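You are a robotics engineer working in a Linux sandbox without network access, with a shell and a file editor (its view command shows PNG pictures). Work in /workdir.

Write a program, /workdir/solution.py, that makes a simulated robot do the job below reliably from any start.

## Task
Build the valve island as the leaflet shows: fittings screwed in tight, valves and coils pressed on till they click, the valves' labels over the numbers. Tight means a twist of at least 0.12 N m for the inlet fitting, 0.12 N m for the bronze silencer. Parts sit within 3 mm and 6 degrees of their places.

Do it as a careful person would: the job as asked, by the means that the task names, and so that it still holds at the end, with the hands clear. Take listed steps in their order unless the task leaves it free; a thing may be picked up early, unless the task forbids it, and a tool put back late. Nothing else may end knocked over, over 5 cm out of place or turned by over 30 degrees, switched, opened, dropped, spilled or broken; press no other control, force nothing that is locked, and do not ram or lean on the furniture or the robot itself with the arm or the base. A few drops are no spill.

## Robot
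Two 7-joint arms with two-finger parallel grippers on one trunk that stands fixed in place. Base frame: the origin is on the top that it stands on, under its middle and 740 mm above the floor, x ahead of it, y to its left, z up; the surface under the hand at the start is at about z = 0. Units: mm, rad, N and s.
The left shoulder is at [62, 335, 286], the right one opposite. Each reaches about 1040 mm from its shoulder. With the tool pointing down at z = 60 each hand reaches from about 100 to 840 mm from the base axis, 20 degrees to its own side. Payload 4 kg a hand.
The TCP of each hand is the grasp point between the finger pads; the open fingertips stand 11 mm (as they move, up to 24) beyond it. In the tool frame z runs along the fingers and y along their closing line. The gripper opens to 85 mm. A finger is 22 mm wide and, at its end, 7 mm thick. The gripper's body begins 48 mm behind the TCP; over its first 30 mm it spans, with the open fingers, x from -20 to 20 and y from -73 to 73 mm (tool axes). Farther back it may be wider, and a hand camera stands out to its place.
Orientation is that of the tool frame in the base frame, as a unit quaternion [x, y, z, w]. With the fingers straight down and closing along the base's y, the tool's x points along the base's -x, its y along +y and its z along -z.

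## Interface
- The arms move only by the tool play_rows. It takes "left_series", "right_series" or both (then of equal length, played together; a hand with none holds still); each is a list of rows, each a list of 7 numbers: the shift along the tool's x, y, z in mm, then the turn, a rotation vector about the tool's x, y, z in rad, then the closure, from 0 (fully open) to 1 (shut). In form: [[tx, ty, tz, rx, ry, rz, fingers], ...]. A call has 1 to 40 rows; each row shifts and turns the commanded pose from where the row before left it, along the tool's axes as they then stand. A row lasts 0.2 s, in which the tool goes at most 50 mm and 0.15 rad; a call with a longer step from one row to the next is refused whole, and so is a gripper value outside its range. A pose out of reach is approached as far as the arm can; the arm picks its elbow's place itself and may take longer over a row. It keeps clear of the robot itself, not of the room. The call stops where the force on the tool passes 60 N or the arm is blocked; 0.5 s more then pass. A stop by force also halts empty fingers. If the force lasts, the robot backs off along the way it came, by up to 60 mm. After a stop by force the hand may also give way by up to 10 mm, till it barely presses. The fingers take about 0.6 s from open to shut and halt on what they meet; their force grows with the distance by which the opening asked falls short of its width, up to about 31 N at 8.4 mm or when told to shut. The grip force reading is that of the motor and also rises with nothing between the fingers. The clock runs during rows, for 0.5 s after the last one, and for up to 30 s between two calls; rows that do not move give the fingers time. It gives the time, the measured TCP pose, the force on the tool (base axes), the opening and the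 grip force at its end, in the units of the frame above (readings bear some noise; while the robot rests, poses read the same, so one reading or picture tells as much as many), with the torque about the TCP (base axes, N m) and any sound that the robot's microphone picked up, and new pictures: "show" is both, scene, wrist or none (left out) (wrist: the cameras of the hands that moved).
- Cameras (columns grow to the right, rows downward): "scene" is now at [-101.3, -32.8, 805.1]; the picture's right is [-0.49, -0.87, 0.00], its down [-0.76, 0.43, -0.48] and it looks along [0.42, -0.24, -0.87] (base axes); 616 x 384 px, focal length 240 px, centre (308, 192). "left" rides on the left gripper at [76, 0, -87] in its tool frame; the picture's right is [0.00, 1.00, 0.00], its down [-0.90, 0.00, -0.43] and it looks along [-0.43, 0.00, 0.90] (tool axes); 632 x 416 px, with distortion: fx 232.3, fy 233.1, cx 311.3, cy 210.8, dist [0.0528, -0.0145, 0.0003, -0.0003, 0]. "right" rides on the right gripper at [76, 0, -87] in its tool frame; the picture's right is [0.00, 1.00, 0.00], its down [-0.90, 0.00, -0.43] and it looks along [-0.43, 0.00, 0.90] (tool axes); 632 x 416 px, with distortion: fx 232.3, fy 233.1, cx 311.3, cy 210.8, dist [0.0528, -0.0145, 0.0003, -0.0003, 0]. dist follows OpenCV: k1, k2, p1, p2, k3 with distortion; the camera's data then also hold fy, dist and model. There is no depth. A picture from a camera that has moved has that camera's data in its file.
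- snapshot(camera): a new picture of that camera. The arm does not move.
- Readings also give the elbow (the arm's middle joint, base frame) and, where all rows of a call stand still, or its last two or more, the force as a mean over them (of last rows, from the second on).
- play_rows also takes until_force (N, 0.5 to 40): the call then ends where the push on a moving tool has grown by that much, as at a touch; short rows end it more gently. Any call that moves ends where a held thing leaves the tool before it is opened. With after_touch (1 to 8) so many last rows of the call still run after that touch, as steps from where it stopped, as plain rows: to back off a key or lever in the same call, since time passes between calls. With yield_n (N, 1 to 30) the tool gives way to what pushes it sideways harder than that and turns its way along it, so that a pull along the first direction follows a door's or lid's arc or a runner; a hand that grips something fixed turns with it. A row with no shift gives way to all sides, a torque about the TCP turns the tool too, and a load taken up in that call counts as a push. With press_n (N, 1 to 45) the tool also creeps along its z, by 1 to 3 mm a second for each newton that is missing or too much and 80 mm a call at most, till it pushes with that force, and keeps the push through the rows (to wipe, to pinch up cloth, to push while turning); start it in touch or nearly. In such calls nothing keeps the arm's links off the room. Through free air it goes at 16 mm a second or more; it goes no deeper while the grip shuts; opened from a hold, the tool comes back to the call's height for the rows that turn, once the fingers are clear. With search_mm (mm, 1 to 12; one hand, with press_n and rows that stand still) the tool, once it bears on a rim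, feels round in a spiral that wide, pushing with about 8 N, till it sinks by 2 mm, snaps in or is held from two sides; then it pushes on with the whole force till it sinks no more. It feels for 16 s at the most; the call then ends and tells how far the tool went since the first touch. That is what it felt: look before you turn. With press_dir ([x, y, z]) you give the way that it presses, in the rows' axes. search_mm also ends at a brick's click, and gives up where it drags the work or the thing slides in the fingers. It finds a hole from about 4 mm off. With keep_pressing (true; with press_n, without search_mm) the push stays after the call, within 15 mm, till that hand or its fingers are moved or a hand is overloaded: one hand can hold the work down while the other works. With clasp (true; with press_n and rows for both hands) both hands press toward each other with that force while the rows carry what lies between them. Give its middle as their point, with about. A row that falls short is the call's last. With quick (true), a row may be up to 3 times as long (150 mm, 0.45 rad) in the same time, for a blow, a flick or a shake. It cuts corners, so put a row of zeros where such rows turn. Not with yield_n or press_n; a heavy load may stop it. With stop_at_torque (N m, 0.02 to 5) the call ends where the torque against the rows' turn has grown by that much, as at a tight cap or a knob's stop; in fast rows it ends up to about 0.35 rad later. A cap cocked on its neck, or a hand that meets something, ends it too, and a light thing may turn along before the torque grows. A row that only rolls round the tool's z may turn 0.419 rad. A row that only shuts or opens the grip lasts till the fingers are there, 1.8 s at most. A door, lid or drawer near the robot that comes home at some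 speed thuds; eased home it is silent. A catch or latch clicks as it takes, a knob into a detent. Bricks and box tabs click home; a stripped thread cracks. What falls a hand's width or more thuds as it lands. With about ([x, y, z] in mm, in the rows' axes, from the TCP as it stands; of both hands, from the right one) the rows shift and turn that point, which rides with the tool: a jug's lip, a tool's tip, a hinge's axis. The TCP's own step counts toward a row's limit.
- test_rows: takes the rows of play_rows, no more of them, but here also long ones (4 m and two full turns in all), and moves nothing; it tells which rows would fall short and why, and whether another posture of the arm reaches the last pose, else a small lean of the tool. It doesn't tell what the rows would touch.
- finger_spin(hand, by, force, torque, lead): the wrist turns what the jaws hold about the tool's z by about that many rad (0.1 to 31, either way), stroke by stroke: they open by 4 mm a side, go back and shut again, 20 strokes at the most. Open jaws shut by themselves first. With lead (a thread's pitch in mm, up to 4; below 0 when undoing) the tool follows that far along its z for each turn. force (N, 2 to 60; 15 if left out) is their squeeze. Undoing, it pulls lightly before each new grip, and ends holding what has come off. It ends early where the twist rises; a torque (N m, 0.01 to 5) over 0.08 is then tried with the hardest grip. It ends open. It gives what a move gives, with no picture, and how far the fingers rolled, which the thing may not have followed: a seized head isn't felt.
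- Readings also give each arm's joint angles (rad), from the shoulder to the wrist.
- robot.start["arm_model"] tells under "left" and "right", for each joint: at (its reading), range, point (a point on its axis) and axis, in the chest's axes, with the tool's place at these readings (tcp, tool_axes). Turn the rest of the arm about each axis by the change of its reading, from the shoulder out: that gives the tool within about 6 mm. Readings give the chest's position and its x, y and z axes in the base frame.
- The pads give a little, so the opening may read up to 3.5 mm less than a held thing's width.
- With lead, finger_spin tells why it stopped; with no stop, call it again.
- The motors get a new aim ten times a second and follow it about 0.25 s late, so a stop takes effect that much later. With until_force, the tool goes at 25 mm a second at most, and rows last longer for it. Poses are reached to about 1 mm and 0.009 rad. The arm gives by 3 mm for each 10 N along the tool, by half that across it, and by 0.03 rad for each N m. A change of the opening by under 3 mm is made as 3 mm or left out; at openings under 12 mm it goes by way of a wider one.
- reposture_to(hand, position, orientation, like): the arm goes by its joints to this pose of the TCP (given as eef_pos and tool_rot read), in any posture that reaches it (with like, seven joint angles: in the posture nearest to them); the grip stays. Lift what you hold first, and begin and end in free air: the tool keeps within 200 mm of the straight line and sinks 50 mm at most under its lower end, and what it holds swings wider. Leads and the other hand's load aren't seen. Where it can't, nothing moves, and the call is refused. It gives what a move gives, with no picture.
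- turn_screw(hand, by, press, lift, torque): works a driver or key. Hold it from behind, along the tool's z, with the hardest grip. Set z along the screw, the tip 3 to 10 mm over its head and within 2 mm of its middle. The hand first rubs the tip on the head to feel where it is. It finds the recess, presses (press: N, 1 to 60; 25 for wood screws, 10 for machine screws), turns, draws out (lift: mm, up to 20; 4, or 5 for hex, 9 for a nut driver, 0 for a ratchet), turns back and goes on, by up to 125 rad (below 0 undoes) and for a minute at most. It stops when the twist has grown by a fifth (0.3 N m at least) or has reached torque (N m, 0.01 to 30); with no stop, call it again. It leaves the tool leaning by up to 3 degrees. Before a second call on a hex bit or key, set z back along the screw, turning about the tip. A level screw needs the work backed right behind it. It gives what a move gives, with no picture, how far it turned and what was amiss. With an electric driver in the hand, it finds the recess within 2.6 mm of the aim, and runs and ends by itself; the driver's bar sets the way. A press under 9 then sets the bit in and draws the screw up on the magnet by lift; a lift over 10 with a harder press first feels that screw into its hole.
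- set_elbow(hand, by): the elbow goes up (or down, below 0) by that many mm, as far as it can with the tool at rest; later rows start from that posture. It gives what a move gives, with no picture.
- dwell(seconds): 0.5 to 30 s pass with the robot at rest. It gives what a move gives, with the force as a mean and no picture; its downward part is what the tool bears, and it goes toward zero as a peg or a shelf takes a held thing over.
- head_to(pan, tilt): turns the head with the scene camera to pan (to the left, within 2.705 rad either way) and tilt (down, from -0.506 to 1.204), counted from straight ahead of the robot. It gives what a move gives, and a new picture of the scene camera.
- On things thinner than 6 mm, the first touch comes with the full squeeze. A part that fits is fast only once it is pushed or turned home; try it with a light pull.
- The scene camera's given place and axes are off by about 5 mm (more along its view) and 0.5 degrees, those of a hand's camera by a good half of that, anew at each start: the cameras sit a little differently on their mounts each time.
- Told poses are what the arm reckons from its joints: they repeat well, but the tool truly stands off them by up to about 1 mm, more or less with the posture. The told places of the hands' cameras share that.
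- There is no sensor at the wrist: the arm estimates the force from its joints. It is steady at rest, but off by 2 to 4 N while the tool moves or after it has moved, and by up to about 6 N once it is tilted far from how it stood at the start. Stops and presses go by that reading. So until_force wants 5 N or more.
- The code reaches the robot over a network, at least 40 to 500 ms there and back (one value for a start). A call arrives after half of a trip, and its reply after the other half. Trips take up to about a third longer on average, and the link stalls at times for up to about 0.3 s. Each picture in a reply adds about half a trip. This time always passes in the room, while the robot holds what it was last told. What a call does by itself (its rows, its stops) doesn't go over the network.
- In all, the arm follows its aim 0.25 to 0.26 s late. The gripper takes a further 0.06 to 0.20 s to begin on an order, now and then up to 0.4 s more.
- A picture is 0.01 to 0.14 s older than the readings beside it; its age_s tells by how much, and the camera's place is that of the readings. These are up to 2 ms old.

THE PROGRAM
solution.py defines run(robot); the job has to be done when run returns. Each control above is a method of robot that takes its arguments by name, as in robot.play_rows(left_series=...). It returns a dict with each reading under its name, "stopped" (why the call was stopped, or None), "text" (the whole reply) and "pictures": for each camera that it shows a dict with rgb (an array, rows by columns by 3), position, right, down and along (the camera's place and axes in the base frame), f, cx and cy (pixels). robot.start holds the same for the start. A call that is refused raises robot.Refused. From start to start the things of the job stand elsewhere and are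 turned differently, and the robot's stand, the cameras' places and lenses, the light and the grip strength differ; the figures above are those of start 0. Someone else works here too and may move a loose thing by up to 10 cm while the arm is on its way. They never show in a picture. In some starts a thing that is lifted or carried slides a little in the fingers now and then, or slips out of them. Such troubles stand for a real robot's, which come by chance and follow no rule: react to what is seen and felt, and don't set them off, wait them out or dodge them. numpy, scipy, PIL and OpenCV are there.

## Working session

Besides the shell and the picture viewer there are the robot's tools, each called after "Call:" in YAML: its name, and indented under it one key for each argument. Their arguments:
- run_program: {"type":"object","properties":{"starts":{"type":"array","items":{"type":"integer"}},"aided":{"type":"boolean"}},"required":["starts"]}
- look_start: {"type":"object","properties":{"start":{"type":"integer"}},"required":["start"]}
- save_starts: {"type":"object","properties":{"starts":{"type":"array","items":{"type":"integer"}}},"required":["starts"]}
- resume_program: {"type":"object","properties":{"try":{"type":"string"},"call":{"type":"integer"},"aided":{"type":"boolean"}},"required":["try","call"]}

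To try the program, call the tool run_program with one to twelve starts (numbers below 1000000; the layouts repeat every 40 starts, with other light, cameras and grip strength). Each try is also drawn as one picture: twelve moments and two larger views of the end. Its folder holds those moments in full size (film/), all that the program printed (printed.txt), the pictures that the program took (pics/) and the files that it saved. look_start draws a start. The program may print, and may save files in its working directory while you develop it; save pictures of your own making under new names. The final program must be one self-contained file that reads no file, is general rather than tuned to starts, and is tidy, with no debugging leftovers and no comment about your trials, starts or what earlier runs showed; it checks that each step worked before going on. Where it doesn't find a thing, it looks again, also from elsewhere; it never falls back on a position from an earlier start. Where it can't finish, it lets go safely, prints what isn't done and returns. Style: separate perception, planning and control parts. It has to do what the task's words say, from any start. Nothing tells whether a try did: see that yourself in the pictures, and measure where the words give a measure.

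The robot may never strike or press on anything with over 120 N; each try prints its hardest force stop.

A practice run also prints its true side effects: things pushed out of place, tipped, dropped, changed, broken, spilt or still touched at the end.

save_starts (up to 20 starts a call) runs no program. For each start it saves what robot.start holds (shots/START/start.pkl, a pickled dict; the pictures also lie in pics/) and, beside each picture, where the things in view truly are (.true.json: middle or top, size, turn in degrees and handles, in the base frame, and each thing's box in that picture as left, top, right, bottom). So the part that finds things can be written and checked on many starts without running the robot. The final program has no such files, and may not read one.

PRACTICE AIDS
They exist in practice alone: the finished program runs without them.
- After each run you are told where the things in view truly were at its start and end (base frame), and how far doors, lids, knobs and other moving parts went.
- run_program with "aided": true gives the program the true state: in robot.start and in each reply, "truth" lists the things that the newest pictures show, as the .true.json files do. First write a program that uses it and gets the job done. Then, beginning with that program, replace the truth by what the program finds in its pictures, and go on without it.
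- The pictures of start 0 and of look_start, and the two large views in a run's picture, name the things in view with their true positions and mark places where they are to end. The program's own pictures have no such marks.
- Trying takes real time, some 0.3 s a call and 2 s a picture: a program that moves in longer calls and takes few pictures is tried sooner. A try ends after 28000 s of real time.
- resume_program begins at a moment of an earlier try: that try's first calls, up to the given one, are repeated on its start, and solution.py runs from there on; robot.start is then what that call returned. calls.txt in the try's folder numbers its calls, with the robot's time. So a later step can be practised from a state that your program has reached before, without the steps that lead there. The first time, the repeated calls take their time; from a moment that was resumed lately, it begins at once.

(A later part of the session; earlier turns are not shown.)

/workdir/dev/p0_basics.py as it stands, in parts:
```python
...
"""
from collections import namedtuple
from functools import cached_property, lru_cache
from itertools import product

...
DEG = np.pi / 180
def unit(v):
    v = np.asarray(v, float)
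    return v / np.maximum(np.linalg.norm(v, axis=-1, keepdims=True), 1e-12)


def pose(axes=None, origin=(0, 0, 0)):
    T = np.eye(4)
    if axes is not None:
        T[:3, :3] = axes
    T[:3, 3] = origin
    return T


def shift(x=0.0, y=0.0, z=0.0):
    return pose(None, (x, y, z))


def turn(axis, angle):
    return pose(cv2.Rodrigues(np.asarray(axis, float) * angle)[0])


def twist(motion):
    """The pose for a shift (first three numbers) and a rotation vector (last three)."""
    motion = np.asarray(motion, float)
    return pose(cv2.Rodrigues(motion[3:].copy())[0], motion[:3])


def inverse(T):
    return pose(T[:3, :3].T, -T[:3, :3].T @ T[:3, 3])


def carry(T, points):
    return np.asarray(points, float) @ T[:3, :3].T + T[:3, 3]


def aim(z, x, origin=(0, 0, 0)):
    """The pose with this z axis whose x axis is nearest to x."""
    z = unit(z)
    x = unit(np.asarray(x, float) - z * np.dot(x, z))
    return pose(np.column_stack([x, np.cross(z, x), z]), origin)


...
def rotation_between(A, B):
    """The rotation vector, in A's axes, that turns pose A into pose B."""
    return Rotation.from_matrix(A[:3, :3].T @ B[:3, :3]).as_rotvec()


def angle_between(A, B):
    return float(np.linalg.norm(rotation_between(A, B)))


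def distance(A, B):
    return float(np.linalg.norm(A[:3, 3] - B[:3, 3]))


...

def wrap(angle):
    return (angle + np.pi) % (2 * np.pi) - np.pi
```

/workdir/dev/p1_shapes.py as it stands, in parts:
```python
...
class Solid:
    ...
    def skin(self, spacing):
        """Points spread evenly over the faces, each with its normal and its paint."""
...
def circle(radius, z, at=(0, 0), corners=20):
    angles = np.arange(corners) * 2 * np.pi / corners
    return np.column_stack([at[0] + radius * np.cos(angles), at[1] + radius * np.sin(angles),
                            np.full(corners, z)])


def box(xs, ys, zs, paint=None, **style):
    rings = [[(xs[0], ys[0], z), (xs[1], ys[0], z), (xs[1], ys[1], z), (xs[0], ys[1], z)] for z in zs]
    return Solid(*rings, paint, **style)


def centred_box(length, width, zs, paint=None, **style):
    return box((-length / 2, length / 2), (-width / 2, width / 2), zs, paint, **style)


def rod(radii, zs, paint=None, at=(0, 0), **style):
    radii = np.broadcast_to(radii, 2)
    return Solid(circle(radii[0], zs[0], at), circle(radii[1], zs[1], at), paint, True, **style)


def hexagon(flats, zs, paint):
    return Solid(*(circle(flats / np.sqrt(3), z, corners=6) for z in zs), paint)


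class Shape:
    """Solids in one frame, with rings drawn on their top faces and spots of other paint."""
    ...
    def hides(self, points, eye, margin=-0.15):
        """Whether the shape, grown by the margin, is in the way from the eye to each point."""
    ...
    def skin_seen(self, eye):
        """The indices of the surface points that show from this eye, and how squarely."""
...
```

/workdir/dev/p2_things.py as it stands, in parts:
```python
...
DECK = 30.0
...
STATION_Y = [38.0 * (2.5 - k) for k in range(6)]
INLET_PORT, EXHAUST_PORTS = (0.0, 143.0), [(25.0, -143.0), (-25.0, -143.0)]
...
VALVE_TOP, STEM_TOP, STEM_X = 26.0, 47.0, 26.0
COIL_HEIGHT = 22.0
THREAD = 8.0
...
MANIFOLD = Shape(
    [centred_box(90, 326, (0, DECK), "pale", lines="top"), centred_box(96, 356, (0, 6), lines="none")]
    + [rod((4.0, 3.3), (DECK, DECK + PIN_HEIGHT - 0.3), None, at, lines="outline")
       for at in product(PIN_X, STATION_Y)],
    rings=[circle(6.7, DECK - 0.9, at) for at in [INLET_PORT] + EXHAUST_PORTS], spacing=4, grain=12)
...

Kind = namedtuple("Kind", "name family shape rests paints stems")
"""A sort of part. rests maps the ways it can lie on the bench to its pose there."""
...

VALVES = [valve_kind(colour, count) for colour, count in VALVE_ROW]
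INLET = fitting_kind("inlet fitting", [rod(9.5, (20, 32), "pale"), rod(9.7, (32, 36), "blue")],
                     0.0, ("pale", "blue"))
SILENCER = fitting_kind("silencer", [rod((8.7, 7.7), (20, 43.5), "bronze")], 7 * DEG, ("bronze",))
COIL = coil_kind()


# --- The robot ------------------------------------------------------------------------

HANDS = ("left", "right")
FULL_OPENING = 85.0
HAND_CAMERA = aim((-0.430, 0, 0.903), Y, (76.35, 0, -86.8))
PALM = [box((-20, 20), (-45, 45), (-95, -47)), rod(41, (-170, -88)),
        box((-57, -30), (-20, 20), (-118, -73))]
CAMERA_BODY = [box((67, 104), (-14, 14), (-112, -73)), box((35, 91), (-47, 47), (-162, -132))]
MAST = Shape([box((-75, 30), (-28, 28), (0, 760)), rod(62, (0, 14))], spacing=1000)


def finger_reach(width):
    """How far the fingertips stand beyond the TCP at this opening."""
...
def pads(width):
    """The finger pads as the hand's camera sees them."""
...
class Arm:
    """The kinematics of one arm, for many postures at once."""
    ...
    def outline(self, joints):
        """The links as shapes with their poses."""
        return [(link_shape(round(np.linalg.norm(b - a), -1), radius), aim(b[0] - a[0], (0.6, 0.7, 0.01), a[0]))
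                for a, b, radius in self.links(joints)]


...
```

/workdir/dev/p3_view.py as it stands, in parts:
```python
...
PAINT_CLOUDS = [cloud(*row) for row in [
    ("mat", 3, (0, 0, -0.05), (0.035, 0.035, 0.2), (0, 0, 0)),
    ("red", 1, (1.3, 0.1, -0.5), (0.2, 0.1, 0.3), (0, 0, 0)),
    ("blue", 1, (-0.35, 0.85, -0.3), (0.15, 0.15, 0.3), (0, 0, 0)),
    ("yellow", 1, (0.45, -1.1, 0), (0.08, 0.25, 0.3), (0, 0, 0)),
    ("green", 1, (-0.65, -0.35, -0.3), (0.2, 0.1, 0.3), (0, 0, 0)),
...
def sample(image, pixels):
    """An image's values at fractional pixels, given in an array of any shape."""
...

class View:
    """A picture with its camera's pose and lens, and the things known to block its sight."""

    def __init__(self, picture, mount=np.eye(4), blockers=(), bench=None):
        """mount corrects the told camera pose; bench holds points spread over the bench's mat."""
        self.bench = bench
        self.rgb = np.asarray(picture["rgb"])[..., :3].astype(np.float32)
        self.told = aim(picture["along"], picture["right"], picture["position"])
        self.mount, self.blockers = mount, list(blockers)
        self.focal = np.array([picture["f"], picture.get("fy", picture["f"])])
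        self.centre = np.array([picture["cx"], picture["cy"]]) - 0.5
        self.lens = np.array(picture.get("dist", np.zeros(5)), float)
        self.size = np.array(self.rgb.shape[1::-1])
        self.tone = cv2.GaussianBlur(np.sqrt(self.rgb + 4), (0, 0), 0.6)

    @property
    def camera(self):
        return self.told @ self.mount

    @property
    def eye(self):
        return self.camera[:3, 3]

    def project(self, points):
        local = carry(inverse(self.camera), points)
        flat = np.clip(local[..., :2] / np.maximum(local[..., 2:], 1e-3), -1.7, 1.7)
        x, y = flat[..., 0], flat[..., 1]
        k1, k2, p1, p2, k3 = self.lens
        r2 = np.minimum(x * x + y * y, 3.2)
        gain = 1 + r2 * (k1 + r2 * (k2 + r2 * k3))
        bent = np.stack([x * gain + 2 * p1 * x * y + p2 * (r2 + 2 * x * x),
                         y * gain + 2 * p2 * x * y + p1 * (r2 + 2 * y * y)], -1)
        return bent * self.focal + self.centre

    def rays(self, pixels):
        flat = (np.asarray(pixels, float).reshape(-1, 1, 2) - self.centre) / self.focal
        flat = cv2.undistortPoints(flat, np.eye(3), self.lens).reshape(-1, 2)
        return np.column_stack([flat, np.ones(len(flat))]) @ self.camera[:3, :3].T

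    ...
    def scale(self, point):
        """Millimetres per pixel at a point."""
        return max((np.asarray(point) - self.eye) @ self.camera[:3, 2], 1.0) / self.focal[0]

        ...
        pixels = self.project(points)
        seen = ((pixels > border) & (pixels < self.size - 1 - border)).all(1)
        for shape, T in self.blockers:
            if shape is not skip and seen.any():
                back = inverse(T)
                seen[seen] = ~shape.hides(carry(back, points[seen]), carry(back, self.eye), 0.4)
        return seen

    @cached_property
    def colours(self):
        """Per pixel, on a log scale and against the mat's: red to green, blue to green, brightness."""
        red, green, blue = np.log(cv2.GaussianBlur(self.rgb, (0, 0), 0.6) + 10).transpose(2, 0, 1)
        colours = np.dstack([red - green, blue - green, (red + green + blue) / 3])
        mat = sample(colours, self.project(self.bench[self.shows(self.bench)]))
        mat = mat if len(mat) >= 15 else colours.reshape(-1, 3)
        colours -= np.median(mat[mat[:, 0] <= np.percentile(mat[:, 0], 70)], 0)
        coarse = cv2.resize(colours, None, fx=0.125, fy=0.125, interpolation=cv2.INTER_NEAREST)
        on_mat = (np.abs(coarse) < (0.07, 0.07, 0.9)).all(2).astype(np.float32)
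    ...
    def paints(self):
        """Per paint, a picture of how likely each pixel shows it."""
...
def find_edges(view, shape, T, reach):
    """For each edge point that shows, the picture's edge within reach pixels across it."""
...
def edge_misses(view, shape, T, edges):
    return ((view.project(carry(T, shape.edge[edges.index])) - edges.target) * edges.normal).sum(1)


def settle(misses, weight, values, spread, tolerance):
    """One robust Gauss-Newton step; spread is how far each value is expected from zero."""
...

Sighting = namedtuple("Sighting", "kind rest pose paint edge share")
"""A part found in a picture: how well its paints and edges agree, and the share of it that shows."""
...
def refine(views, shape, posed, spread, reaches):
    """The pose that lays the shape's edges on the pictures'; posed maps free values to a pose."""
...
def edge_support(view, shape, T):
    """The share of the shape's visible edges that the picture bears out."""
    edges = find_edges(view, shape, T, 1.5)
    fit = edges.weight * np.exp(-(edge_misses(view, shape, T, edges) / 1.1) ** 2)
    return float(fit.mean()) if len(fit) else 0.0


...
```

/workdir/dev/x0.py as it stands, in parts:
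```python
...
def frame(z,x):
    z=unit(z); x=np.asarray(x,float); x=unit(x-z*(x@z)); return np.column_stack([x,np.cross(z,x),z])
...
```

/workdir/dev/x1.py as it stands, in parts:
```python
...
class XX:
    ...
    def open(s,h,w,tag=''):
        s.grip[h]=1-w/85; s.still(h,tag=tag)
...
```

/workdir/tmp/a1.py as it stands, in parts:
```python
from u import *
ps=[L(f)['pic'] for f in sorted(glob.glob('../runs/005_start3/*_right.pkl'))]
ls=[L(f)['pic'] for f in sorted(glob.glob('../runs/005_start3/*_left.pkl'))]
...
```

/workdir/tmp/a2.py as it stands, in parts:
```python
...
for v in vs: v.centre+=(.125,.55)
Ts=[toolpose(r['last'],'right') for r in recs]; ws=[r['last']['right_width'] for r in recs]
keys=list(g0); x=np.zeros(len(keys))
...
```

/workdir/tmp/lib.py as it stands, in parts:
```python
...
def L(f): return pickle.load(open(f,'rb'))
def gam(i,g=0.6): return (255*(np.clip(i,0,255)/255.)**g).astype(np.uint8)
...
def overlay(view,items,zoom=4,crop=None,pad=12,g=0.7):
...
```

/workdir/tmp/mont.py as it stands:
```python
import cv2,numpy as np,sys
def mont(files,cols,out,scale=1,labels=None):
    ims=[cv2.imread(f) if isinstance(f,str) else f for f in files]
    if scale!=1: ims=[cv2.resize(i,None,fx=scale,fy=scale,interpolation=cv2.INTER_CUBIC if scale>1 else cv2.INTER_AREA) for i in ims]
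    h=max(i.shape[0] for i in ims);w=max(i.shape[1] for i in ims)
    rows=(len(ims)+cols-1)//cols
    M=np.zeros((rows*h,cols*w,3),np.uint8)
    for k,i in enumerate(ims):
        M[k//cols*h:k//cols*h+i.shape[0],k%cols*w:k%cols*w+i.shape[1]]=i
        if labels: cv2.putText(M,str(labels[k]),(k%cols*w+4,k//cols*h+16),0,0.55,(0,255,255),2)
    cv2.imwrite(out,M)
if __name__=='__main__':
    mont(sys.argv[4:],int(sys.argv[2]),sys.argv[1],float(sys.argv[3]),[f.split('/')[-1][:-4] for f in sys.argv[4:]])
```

View /workdir/tmp/m0.png

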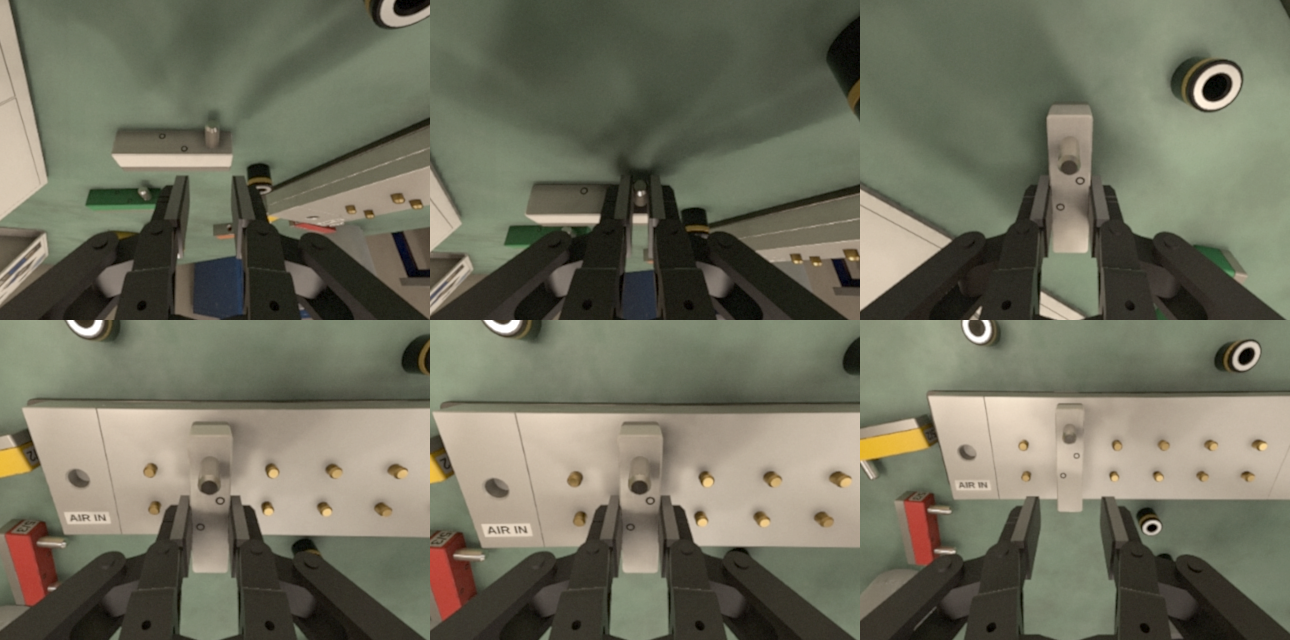

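```bash
cd /workdir/tmp; python3 - <<'E'
from lib import *
x=L('ba.pkl')[0]; np.set_printoptions(precision=4); print('BA',x)
ims=[]
for f,c in [('014_start3/04_over',(95,240,175,320)),('014_start3/07_done',(95,140,215,300)),('014_start3/04_over',(80,160,160,240))]:
    r=L(f'../runs/{f}.pkl'); ims.append(cv2.resize(gam(r['pic']['rgb'][...,::-1],0.6)[c[1]:c[3],c[0]:c[2]],(420,420),interpolation=cv2.INTER_CUBIC))
M0=twist(x)
def cal(recs):
    vs=[]
    for r in recs:
        v=View(r['pic']); v.told=HAND_CAMERA; vs.append(v)
    w=recs[0]['last']['right_width']
    S=pads(w); f=lambda a: HAND_CAMERA@inverse(twist(a))@inverse(HAND_CAMERA)
    T=refine(vs,S,f,(3,3,3,.005,.005,.005),(8,6,4,3,2,1.5,1.2,1.2))
    M=inverse(HAND_CAMERA)@inverse(T)@HAND_CAMERA
    D=HAND_CAMERA@M@inverse(M0)@inverse(HAND_CAMERA)
    print(w,np.r_[M[:3,3],rotation_between(np.eye(4),M)],'err at tip',(carry(D,(0,0,20))-(0,0,20)).round(2),'hover',(carry(D,(0,0,85))-(0,0,85)).round(2),'%.2f'%edge_support(vs[0],S,T))
    return vs[0],S,T
for f in sorted(glob.glob('../runs/005_start3/*_right.pkl'))[:4]+sorted(glob.glob('../runs/006_start3/*_g0[0245].pkl'))+['../runs/013_start3/01_right.pkl','../runs/014_start3/01_stood.pkl','../runs/014_start3/07_done.pkl']:
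    v,S,T=cal([L(f)])
ims.append(overlay(v,[(S,T)],420))
mont(ims,4,'m0.png',1)
E
```

```text
BA [ 0.7709  0.5006 -0.6817  0.0042 -0.002  -0.0051]
85.1 [ 0.7509  0.3014 -0.849   0.0019 -0.0018 -0.0025] err at tip [ 0.01 -0.06 -0.24] hover [-0.14  0.02 -0.24] 0.60
85.1 [ 0.7011  0.3166 -0.8283  0.002  -0.0015 -0.0025] err at tip [-0.01 -0.07 -0.22] hover [-0.15  0.03 -0.22] 0.58
85.1 [ 0.7148  0.271  -0.849   0.0018 -0.002  -0.0031] err at tip [ 0.02 -0.1  -0.24] hover [-0.14 -0.04 -0.24] 0.56
85.1 [ 0.71    0.2413 -0.8687  0.0005 -0.0016 -0.0025] err at tip [-0.08 -0.08 -0.34] hover [-0.32  0.02 -0.34] 0.55
68.1 [ 0.746   0.2048 -0.7199  0.0013 -0.0019 -0.0021] err at tip [-0.03 -0.09 -0.13] hover [-0.23 -0.   -0.13] 0.60
51.1 [ 0.7718  0.1962 -0.7231  0.0017 -0.0021 -0.0018] err at tip [ 0.02 -0.09 -0.1 ] hover [-0.15 -0.01 -0.1 ] 0.63
42.2 [ 0.8248  0.1366 -0.9004  0.0015 -0.0025 -0.0016] err at tip [ 0.13 -0.09 -0.25] hover [-0.05 -0.03 -0.25] 0.62
50.7 [ 0.7825  0.2642 -0.3712  0.0016 -0.0024 -0.0025] err at tip [-0.2  -0.11  0.18] hover [-0.37 -0.06  0.18] 0.62
84.7 [ 0.7206  0.2543 -0.5953  0.001  -0.002  -0.0029] err at tip [-0.16 -0.11 -0.06] hover [-0.37 -0.05 -0.06] 0.60
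85.1 [ 0.7787  0.2702 -0.8272  0.0014 -0.0023 -0.0025] err at tip [-0.03 -0.1  -0.25] hover [-0.22 -0.05 -0.25] 0.66
40.0 [ 0.7375  0.1548 -0.9348  0.0018 -0.0017 -0.0011] err at tip [ 0.16 -0.08 -0.26] hover [ 0.01  0.05 -0.26] 0.71
34.0 [ 0.6638  0.1772 -0.6979  0.0021 -0.0012 -0.0017] err at tip [ 0.07 -0.08 -0.04] hover [-0.07  0.06 -0.04] 0.70
```

View /workdir/tmp/m0.png

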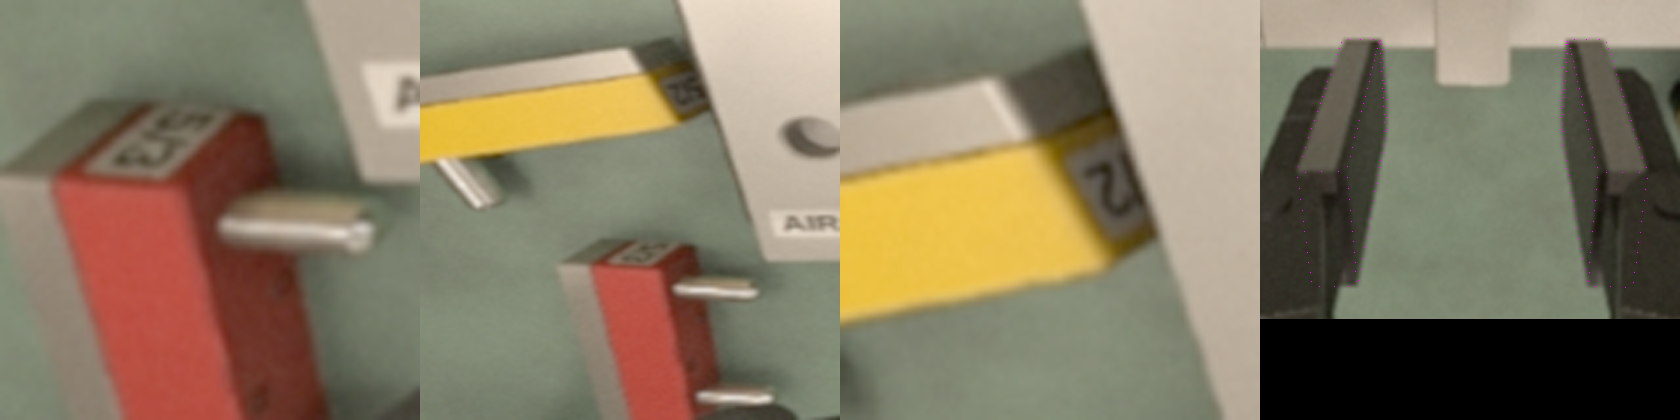

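```bash
cd /workdir; python3 - <<'E'
import re
s=open('dev/p0_basics.py').read()
s=s.replace("from collections import namedtuple","from collections import Counter, namedtuple").replace("from itertools import product","from itertools import islice, product")
s=s.replace('''def wrap(angle):''','''def ground(centre, reach, spacing, z=0.0):
    """A square grid of points on a level."""
    steps = np.arange(-reach, reach + spacing / 2, spacing)
    return np.stack(np.meshgrid(centre[0] + steps, centre[1] + steps, z, indexing="ij"), -1)[:, :, 0]


def wrap(angle):''')
open('dev/p0_basics.py','w').write(s)

s=open('dev/p2_things.py').read()
a=s.index('Kind = namedtuple'); b=s.index('VALVES = [')
s=s[:a]+'''
class Kind:
    """A sort of part. rests lists its poses on the bench, one for each way it can lie there."""

    def __init__(self, name, family, shape, rests, paints, stems=()):
        self.name, self.family, self.shape = name, family, shape
        self.rests, self.paints, self.stems = rests, paints, stems


def rest_of(T):
    return "upright" if T[2, 2] > 0.7 else "inverted" if T[2, 2] < -0.7 else "lying"


def valve_kind(colour, count):
    paint, stems = "pale" if colour == "white" else colour, (STEM_X, -STEM_X)[:count]
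    solids = [centred_box(82, 20, (0, 8), "pale"), centred_box(82, 20, (8, VALVE_TOP), paint)]
    solids += [rod(4.2, (VALVE_TOP, STEM_TOP - 1), "pale", (x, 0), lines="outline") for x in stems]
    lying = [shift(z=10) @ turn(X, side * 90 * DEG) @ shift(z=-17) for side in (1, -1)[:3 - count]]
    return Kind(colour + " valve", "valve", Shape(solids), [np.eye(4)] + lying, (paint,), stems)


def fitting_kind(name, head, droop, paints):
    solids = [rod(6, (0, THREAD), "bronze", lines="outline"), hexagon(20, (THREAD, 20), paints[0])] + head
    lying = shift(z=11.5) @ turn(Y, 90 * DEG + droop) @ shift(z=-20)
    on_head = shift(z=head[-1].high[0, 2]) @ turn(X, np.pi)
    return Kind(name, "fitting", Shape(solids, spacing=2, grain=3.5), [np.eye(4), lying, on_head], paints)


def coil_kind():
    ring = [(point, Z, "pale") for point in circle(7.4, COIL_HEIGHT, corners=12)]
    bore = [(point, Z, "dark") for point in circle(2.5, COIL_HEIGHT, corners=5)]
    body = rod(10.7, (0, COIL_HEIGHT), "dark", top_paint="", lines="outline")
    shape = Shape([body], [circle(9.45, COIL_HEIGHT), circle(5.45, COIL_HEIGHT)], ring + bore, 2, 5)
    lying = shift(z=10.7) @ turn(Y, 90 * DEG) @ shift(z=-COIL_HEIGHT / 2)
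    on_head = shift(z=COIL_HEIGHT) @ turn(X, np.pi)
    return Kind("coil", "coil", shape, [np.eye(4), lying, on_head], ("dark", "pale"))


'''+s[b:]
s=s.replace('''COIL = coil_kind()
''','''COIL = coil_kind()

Seat = namedtuple("Seat", "name kind place")
"""Where a part belongs, in the manifold's frame."""

# The leaflet's steps, in their order.
STEPS = [
    [Seat("inlet fitting", INLET, shift(*INLET_PORT, DECK - THREAD))],
    [Seat(f"silencer {k + 1}", SILENCER, shift(*port, DECK - THREAD)) for k, port in enumerate(EXHAUST_PORTS)],
    [Seat(f"{kind.name} at station {k + 1}", kind, shift(0, STATION_Y[k], DECK)) for k, kind in enumerate(VALVES)],
    [Seat(f"{'rear' if x > 0 else 'front'} coil at station {k + 1}", COIL, shift(x, STATION_Y[k], DECK + VALVE_TOP))
     for k, kind in enumerate(VALVES) for x in kind.stems],
]
NEEDED = Counter(seat.kind for step in STEPS for seat in step)
''')
s=s.replace("MAST = Shape([box((-75, 30), (-28, 28), (0, 760)), rod(62, (0, 14))], spacing=1000)","MAST = Shape([box((-110, 40), (-28, 28), (0, 900)), rod(62, (0, 14))], spacing=1000)\nCOLUMN = Shape([rod(52, (0, 335))], spacing=1000)")
open('dev/p2_things.py','w').write(s)

s=open('dev/p3_view.py').read()
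a=s.index('class View:'); b=s.index('    def project(self')
s=s[:a]+'''class View:
    """A picture with its camera's pose and lens, and the things known to block its sight."""

    def __init__(self, picture, camera, blockers=()):
        self.rgb = np.asarray(picture["rgb"])[..., :3].astype(np.float32)
        self.camera, self.eye, self.blockers = camera, camera[:3, 3], list(blockers)
        self.focal = np.array([picture["f"], picture.get("fy", picture["f"])])
        self.centre = np.array([picture["cx"], picture["cy"]]) - 0.5
        self.lens = np.array(picture.get("dist", np.zeros(5)), float)
        self.size = np.array(self.rgb.shape[1::-1])
        self.tone = cv2.GaussianBlur(np.sqrt(self.rgb + 4), (0, 0), 0.6)

'''+s[b:]
a=s.index('    def rays(self'); b=s.index('    @cached_property\n    def paints')
s=s[:a]+'''    def scale(self, points):
        """Millimetres per pixel at these points."""
        return np.linalg.norm(np.asarray(points) - self.eye, axis=-1) / self.focal[0]

    def frames(self, points, border=4):
        """Whether each point is in the picture."""
        pixels = self.project(points)
        return ((pixels > border) & (pixels < self.size - 1 - border)).all(-1)

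    def shows(self, points, skip=None):
        """Whether each point is in the picture and behind no known thing."""
        seen = self.frames(points)
        if self.blockers:
            offsets = np.array([carry(T, shape.middle) for shape, T in self.blockers]) - self.eye
            aside = (offsets ** 2).sum(1) - np.maximum(unit(points - self.eye) @ offsets.T, 0) ** 2
            near = seen[..., None] & (aside < [shape.radius ** 2 for shape, _ in self.blockers])
            for k in np.flatnonzero(near.reshape(-1, len(offsets)).any(0)):
                (shape, T), risk = self.blockers[k], near[..., k]
                if shape is not skip:
                    seen[risk] &= ~shape.hides(carry(inverse(T), points[risk]), carry(inverse(T), self.eye), 0.4)
        return seen

    @cached_property
    def colours(self):
        """Per pixel, on a log scale and against the mat's: red to green, blue to green, brightness."""
        red, green, blue = np.log(cv2.GaussianBlur(self.rgb, (0, 0), 0.6) + 10).transpose(2, 0, 1)
        colours = np.dstack([red - green, blue - green, (red + green + blue) / 3])
        coarse = cv2.resize(colours, None, fx=0.125, fy=0.125, interpolation=cv2.INTER_NEAREST)
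        mat = mat_colour(coarse.reshape(-1, 3))
        colours, coarse = colours - mat, coarse - mat
        on_mat = (np.abs(coarse) < (0.07, 0.07, 0.9)).all(2).astype(np.float32)
        light = cv2.GaussianBlur(on_mat * coarse[..., 2], (0, 0), 3) / (cv2.GaussianBlur(on_mat, (0, 0), 3) + 0.02)
        colours[..., 2] -= cv2.resize(light, tuple(self.size))
        return colours

'''+s[b:]
s=s.replace('''class View:''','''def mat_colour(colours):
    """The mat's colour: the greenest of those that fill a good part of a picture."""
    lit = colours[colours[:, 2] > np.percentile(colours[:, 2], 90) - 1.1]
    mat = np.median(lit[lit[:, 0] <= np.percentile(lit[:, 0], 20)], 0)
    return np.median(lit[(np.abs(lit - mat)[:, :2] < 0.06).all(1)], 0)


class View:''')
a=s.index('Sighting = namedtuple')
s=s[:a]+'''def refine(pieces, posed, spread, reaches):
    """The pose that best lays shapes' edges on the pictures'.

    A piece is a view, a shape and the shape's place in the frame that is sought; posed maps
    free values, each expected within its spread of zero, to that frame's pose.
    """
    values, spread = np.zeros(len(spread)), np.array(spread, float)
    for reach in reaches:
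        found = [find_edges(view, shape, posed(values) @ place, reach) for view, shape, place in pieces]

        def misses(values):
            T = posed(values)
            return np.concatenate([edge_misses(view, shape, T @ place, edges)
                                   for (view, shape, place), edges in zip(pieces, found)])

        values = settle(misses, np.concatenate([edges.weight for edges in found]), values, spread, reach / 2)
    return posed(values)


def refine_resting(view, shape, T, reaches, rolls=False):
    """Refines a pose by sliding and swivelling it on its support, and maybe by rolling it."""
    middle = carry(T, shape.middle)

    def posed(values):
        moved = shift(*(middle + (*values[:2], 0))) @ turn(Z, values[2]) @ shift(*-middle) @ T
        return moved @ turn(Z, values[3]) if rolls else moved

    return refine([(view, shape, np.eye(4))], posed, (4, 4, 0.1, 0.3)[:3 + rolls], reaches)


def edge_support(view, shape, T):
    """The share of the shape's visible edges that the picture bears out."""
    edges = find_edges(view, shape, T, 1.5)
    fit = edges.weight * np.exp(-(edge_misses(view, shape, T, edges) / 1.1) ** 2)
    return float(fit.mean()) if len(fit) else 0.0


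def paint_agreement(view, shape, index, pixels):
    """How likely the pixels (one for each skin point, along the last axis) have that point's paint."""
    agreement = np.zeros(pixels.shape[:-1])
    for paint in set(shape.paint[index]):
        own = shape.paint[index] == paint
        agreement[..., own] = sample(view.paints[paint], pixels[..., own, :])
    return agreement


class Sighting:
    """How well a picture bears out a part at a pose: its paints, its edges, and the share that shows."""

    def __init__(self, view, kind, T):
        self.kind, self.pose, shape = kind, T, kind.shape
        index, square = shape.skin_seen(carry(inverse(T), view.eye))
        points = carry(T, shape.skin[index])
        weight = square * view.shows(points, skip=shape)
        self.paint = weight @ paint_agreement(view, shape, index, view.project(points)) / max(weight.sum(), 1e-6)
        self.edge, self.share = edge_support(view, shape, T), weight.sum() / square.sum()
        self.merit = self.paint * self.edge
        self.scale = view.scale(T[:3, 3])
        self.credible = self.share > 0.6 and self.paint > 0.5 and self.edge > 0.45


def sight(view, kind, T):
    """Fits a resting part to the picture, starting from a pose near its true one."""
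    reach = np.clip(3.0 / view.scale(T[:3, 3]), 2, 5)
    T = refine_resting(view, kind.shape, T, (reach, reach, 0.7 * reach, 1.5))
    rolls = kind.family == "fitting" and rest_of(T) == "lying"
    if kind.family == "fitting":
        T = max((T @ turn(Z, roll * DEG) for roll in range(0, 60, 10)),
                key=lambda rolled: edge_support(view, kind.shape, rolled))
    return Sighting(view, kind, refine_resting(view, kind.shape, T, (1.5, 1.2), rolls))


def best_sighting(view, kind, place):
    """The best way to see a part of this kind resting about this place."""
    shape, trials = kind.shape, []
    slides = (ground((0, 0), 3, 1) * (4.0 if kind.family == "valve" else 2.5)).reshape(-1, 3)
    for rest, resting in enumerate(kind.rests):
        is_round = kind.family != "valve" and rest_of(resting) != "lying"
        for yaw in [0] if is_round else np.arange(24) * 15 * DEG:
            T = turn(Z, yaw) @ resting
            T = shift(*(place - carry(T, shape.middle) * (1, 1, 0))) @ T
            index, square = shape.skin_seen(carry(inverse(T), view.eye))
            index, square = index[::1 + len(index) // 90], square[::1 + len(index) // 90]
            pixels = view.project(carry(T, shape.skin[index]) + slides[:, None])
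            scores = paint_agreement(view, shape, index, pixels) @ square / square.sum()
            trials.append((scores.max(), rest, yaw, shift(*slides[scores.argmax()]) @ T))
    trials.sort(key=lambda trial: -trial[0])
    chosen = []
    for score, rest, yaw, T in trials:
        fresh = all(rest != other[0] or abs(wrap(yaw - other[1])) > 40 * DEG for other in chosen)
        if fresh and score > max(0.35, 0.7 * trials[0][0]) and len(chosen) < 6:
            chosen.append((rest, yaw, T))
    return max((sight(view, kind, T) for _, _, T in chosen), key=lambda seen: seen.merit, default=None)


def seeds(view, kind, grid, pixels, allowed):
    """The places in a grid of points, which show at these pixels, that have the kind's paints."""
    blur = (8.0 if kind.family == "valve" else 5.0) / np.linalg.norm(grid[0, 1] - grid[0, 0])
    shares = [cv2.GaussianBlur(sample(view.paints[paint], pixels) * allowed, (0, 0), blur) for paint in kind.paints]
    strength = sum(shares)
    mixed = np.min([cv2.GaussianBlur(share, (0, 0), blur) for share in shares], 0) > 0.025
    peaks = (strength >= cv2.dilate(strength, np.ones((7, 7)))) & (strength > 0.42) & mixed
    return grid[peaks][np.argsort(-strength[peaks])]


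def find_block(view, shape, centre, reach):
    """The likeliest pose of a long block of one paint within reach of a place, and its score (0 to 1)."""
    block, spacing = shape.solids[0], 5.0
    half = block.high.max(0)
    grid = ground(centre, reach + half[1], spacing, half[2])
    votes = (sample(view.paints[block.paint], view.project(grid)) - 0.5) * view.shows(grid, skip=shape)
    offsets, trials = ground((0, 0), spacing * (half[1] // spacing + 8), spacing), []
    for yaw in np.arange(-90, 90, 3) * DEG:
        outside = (np.abs(carry(turn(Z, -yaw), offsets)) - half)[..., :2].max(-1)
        inner, band = outside < 0, (outside >= 0) & (outside < 24)
        scores = cv2.filter2D(np.float32(votes), -1, inner / inner.sum() - band / band.sum(),
                              borderType=cv2.BORDER_CONSTANT)
        trials.append((shift(*grid.reshape(-1, 3)[scores.argmax(), :2]) @ turn(Z, yaw), float(scores.max())))
    return max(trials, key=lambda trial: trial[1])


def fit_block(view, shape, rough):
    """The exact pose of a block, whichever way round it lies, and how well its edges agree."""
    poses = [refine_resting(view, shape, rough @ turn(Z, yaw), (6, 5, 3, 2, 1.5, 1.2)) for yaw in (0, np.pi)]
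    return max(((T, edge_support(view, shape, T)) for T in poses), key=lambda fit: fit[1])


def label_evidence(view, kind, T):
    """Above zero where the picture has a coloured valve's label at its -x end, below at the other."""
    plain, painted = (next(np.array(mean[:2]) for paint, _, mean, _ in PAINT_CLOUDS if paint == wanted)
                      for wanted in ("pale", kind.paints[0]))
    for end in (-1, 1):
        points = carry(T, [(41 * end, y, z) for y in range(-5, 6, 2) for z in range(14, 21, 2)])
        square = unit(view.eye - points.mean(0)) @ T[:3, 0] * end
        if 12 * square / view.scale(points[0]) > 4 and view.shows(points, skip=kind.shape).all():
            hue = sample(view.colours, view.project(points))[:, :2].mean(0)
            tint = (hue - plain) @ (painted - plain) / np.sum((painted - plain) ** 2)
            return end * float(np.clip((tint - 0.45) / 0.2, -1, 1))
    return 0.0


class HandCamera:
    """A hand's camera, whose true place on the hand is learnt from how it sees the open pads."""

    def __init__(self):
        self.place, self.pad_views = HAND_CAMERA, []

    def learn(self, picture, width):
        if width > FULL_OPENING - 2 and len(self.pad_views) < 4:
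            self.pad_views.append((View(picture, np.eye(4)), pads(width), np.eye(4)))
            self.place = inverse(refine(self.pad_views, lambda values: inverse(HAND_CAMERA @ twist(values)),
                                        (3, 3, 3, 0.005, 0.005, 0.005), (8, 6, 4, 3, 2, 1.5, 1.2, 1.2)))


def told_camera(picture):
    return aim(picture["along"], picture["right"], picture["position"])


'''
open('dev/p3_view.py','w').write(s)
E
cd tmp; cat > a8.py <<'E'
from lib import *
import time
M=L('manis.pkl'); t0=time.time(); ims=[]
for s in range(40):
    d=L(f'../shots/{s}/start.pkl')
    arms={h:Arm(d['arm_model'][h],shift(*d['chest position'])) for h in HANDS}
    bl=[b for h in HANDS for b in arms[h].outline(d[h+'_joint angles'])]
    p=d['pictures']['scene']; v=View(p,told_camera(p),bl)
    T,sc=find_block(v,MANIFOLD,(300,-100),500)
    print(s,'%.2f %.0f %.0f'%(sc,distance(T,M[s]),angle_between(T,M[s])/DEG),end='; ')
    if s<6: ims+=[np.uint8(255*np.dstack([v.paints['dark'],v.paints['mat'],v.paints['pale']]))]
print(time.time()-t0); mont(ims,3,'m0.png',0.8)
E
python3 a8.py
```

```text
0 0.74 3 5; 1 0.76 4 1; 2 0.74 4 1; 3 0.79 4 5; 4 0.74 4 1; 5 0.80 4 1; 6 0.79 4 1; 7 0.54 17 1; 8 0.77 4 5; 9 0.79 4 3; 10 0.80 3 1; 11 0.78 4 5; 12 0.79 3 1; 13 0.77 4 1; 14 0.77 4 5; 15 0.78 4 1; 16 0.76 7 1; 17 0.76 3 1; 18 0.82 4 1; 19 0.82 4 1; 20 0.79 4 1; 21 0.81 4 2; 22 0.74 4 5; 23 0.77 4 1; 24 0.77 4 5; 25 0.75 4 1; 26 0.75 4 5; 27 0.76 3 1; 28 0.82 4 3; 29 0.79 4 2; 30 0.77 3 1; 31 0.75 3 5; 32 0.74 4 5; 33 0.70 4 1; 34 0.79 4 1; 35 0.80 4 1; 36 0.81 4 3; 37 0.78 4 1; 38 0.77 4 1; 39 0.79 4 5; 20.37238359451294
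```

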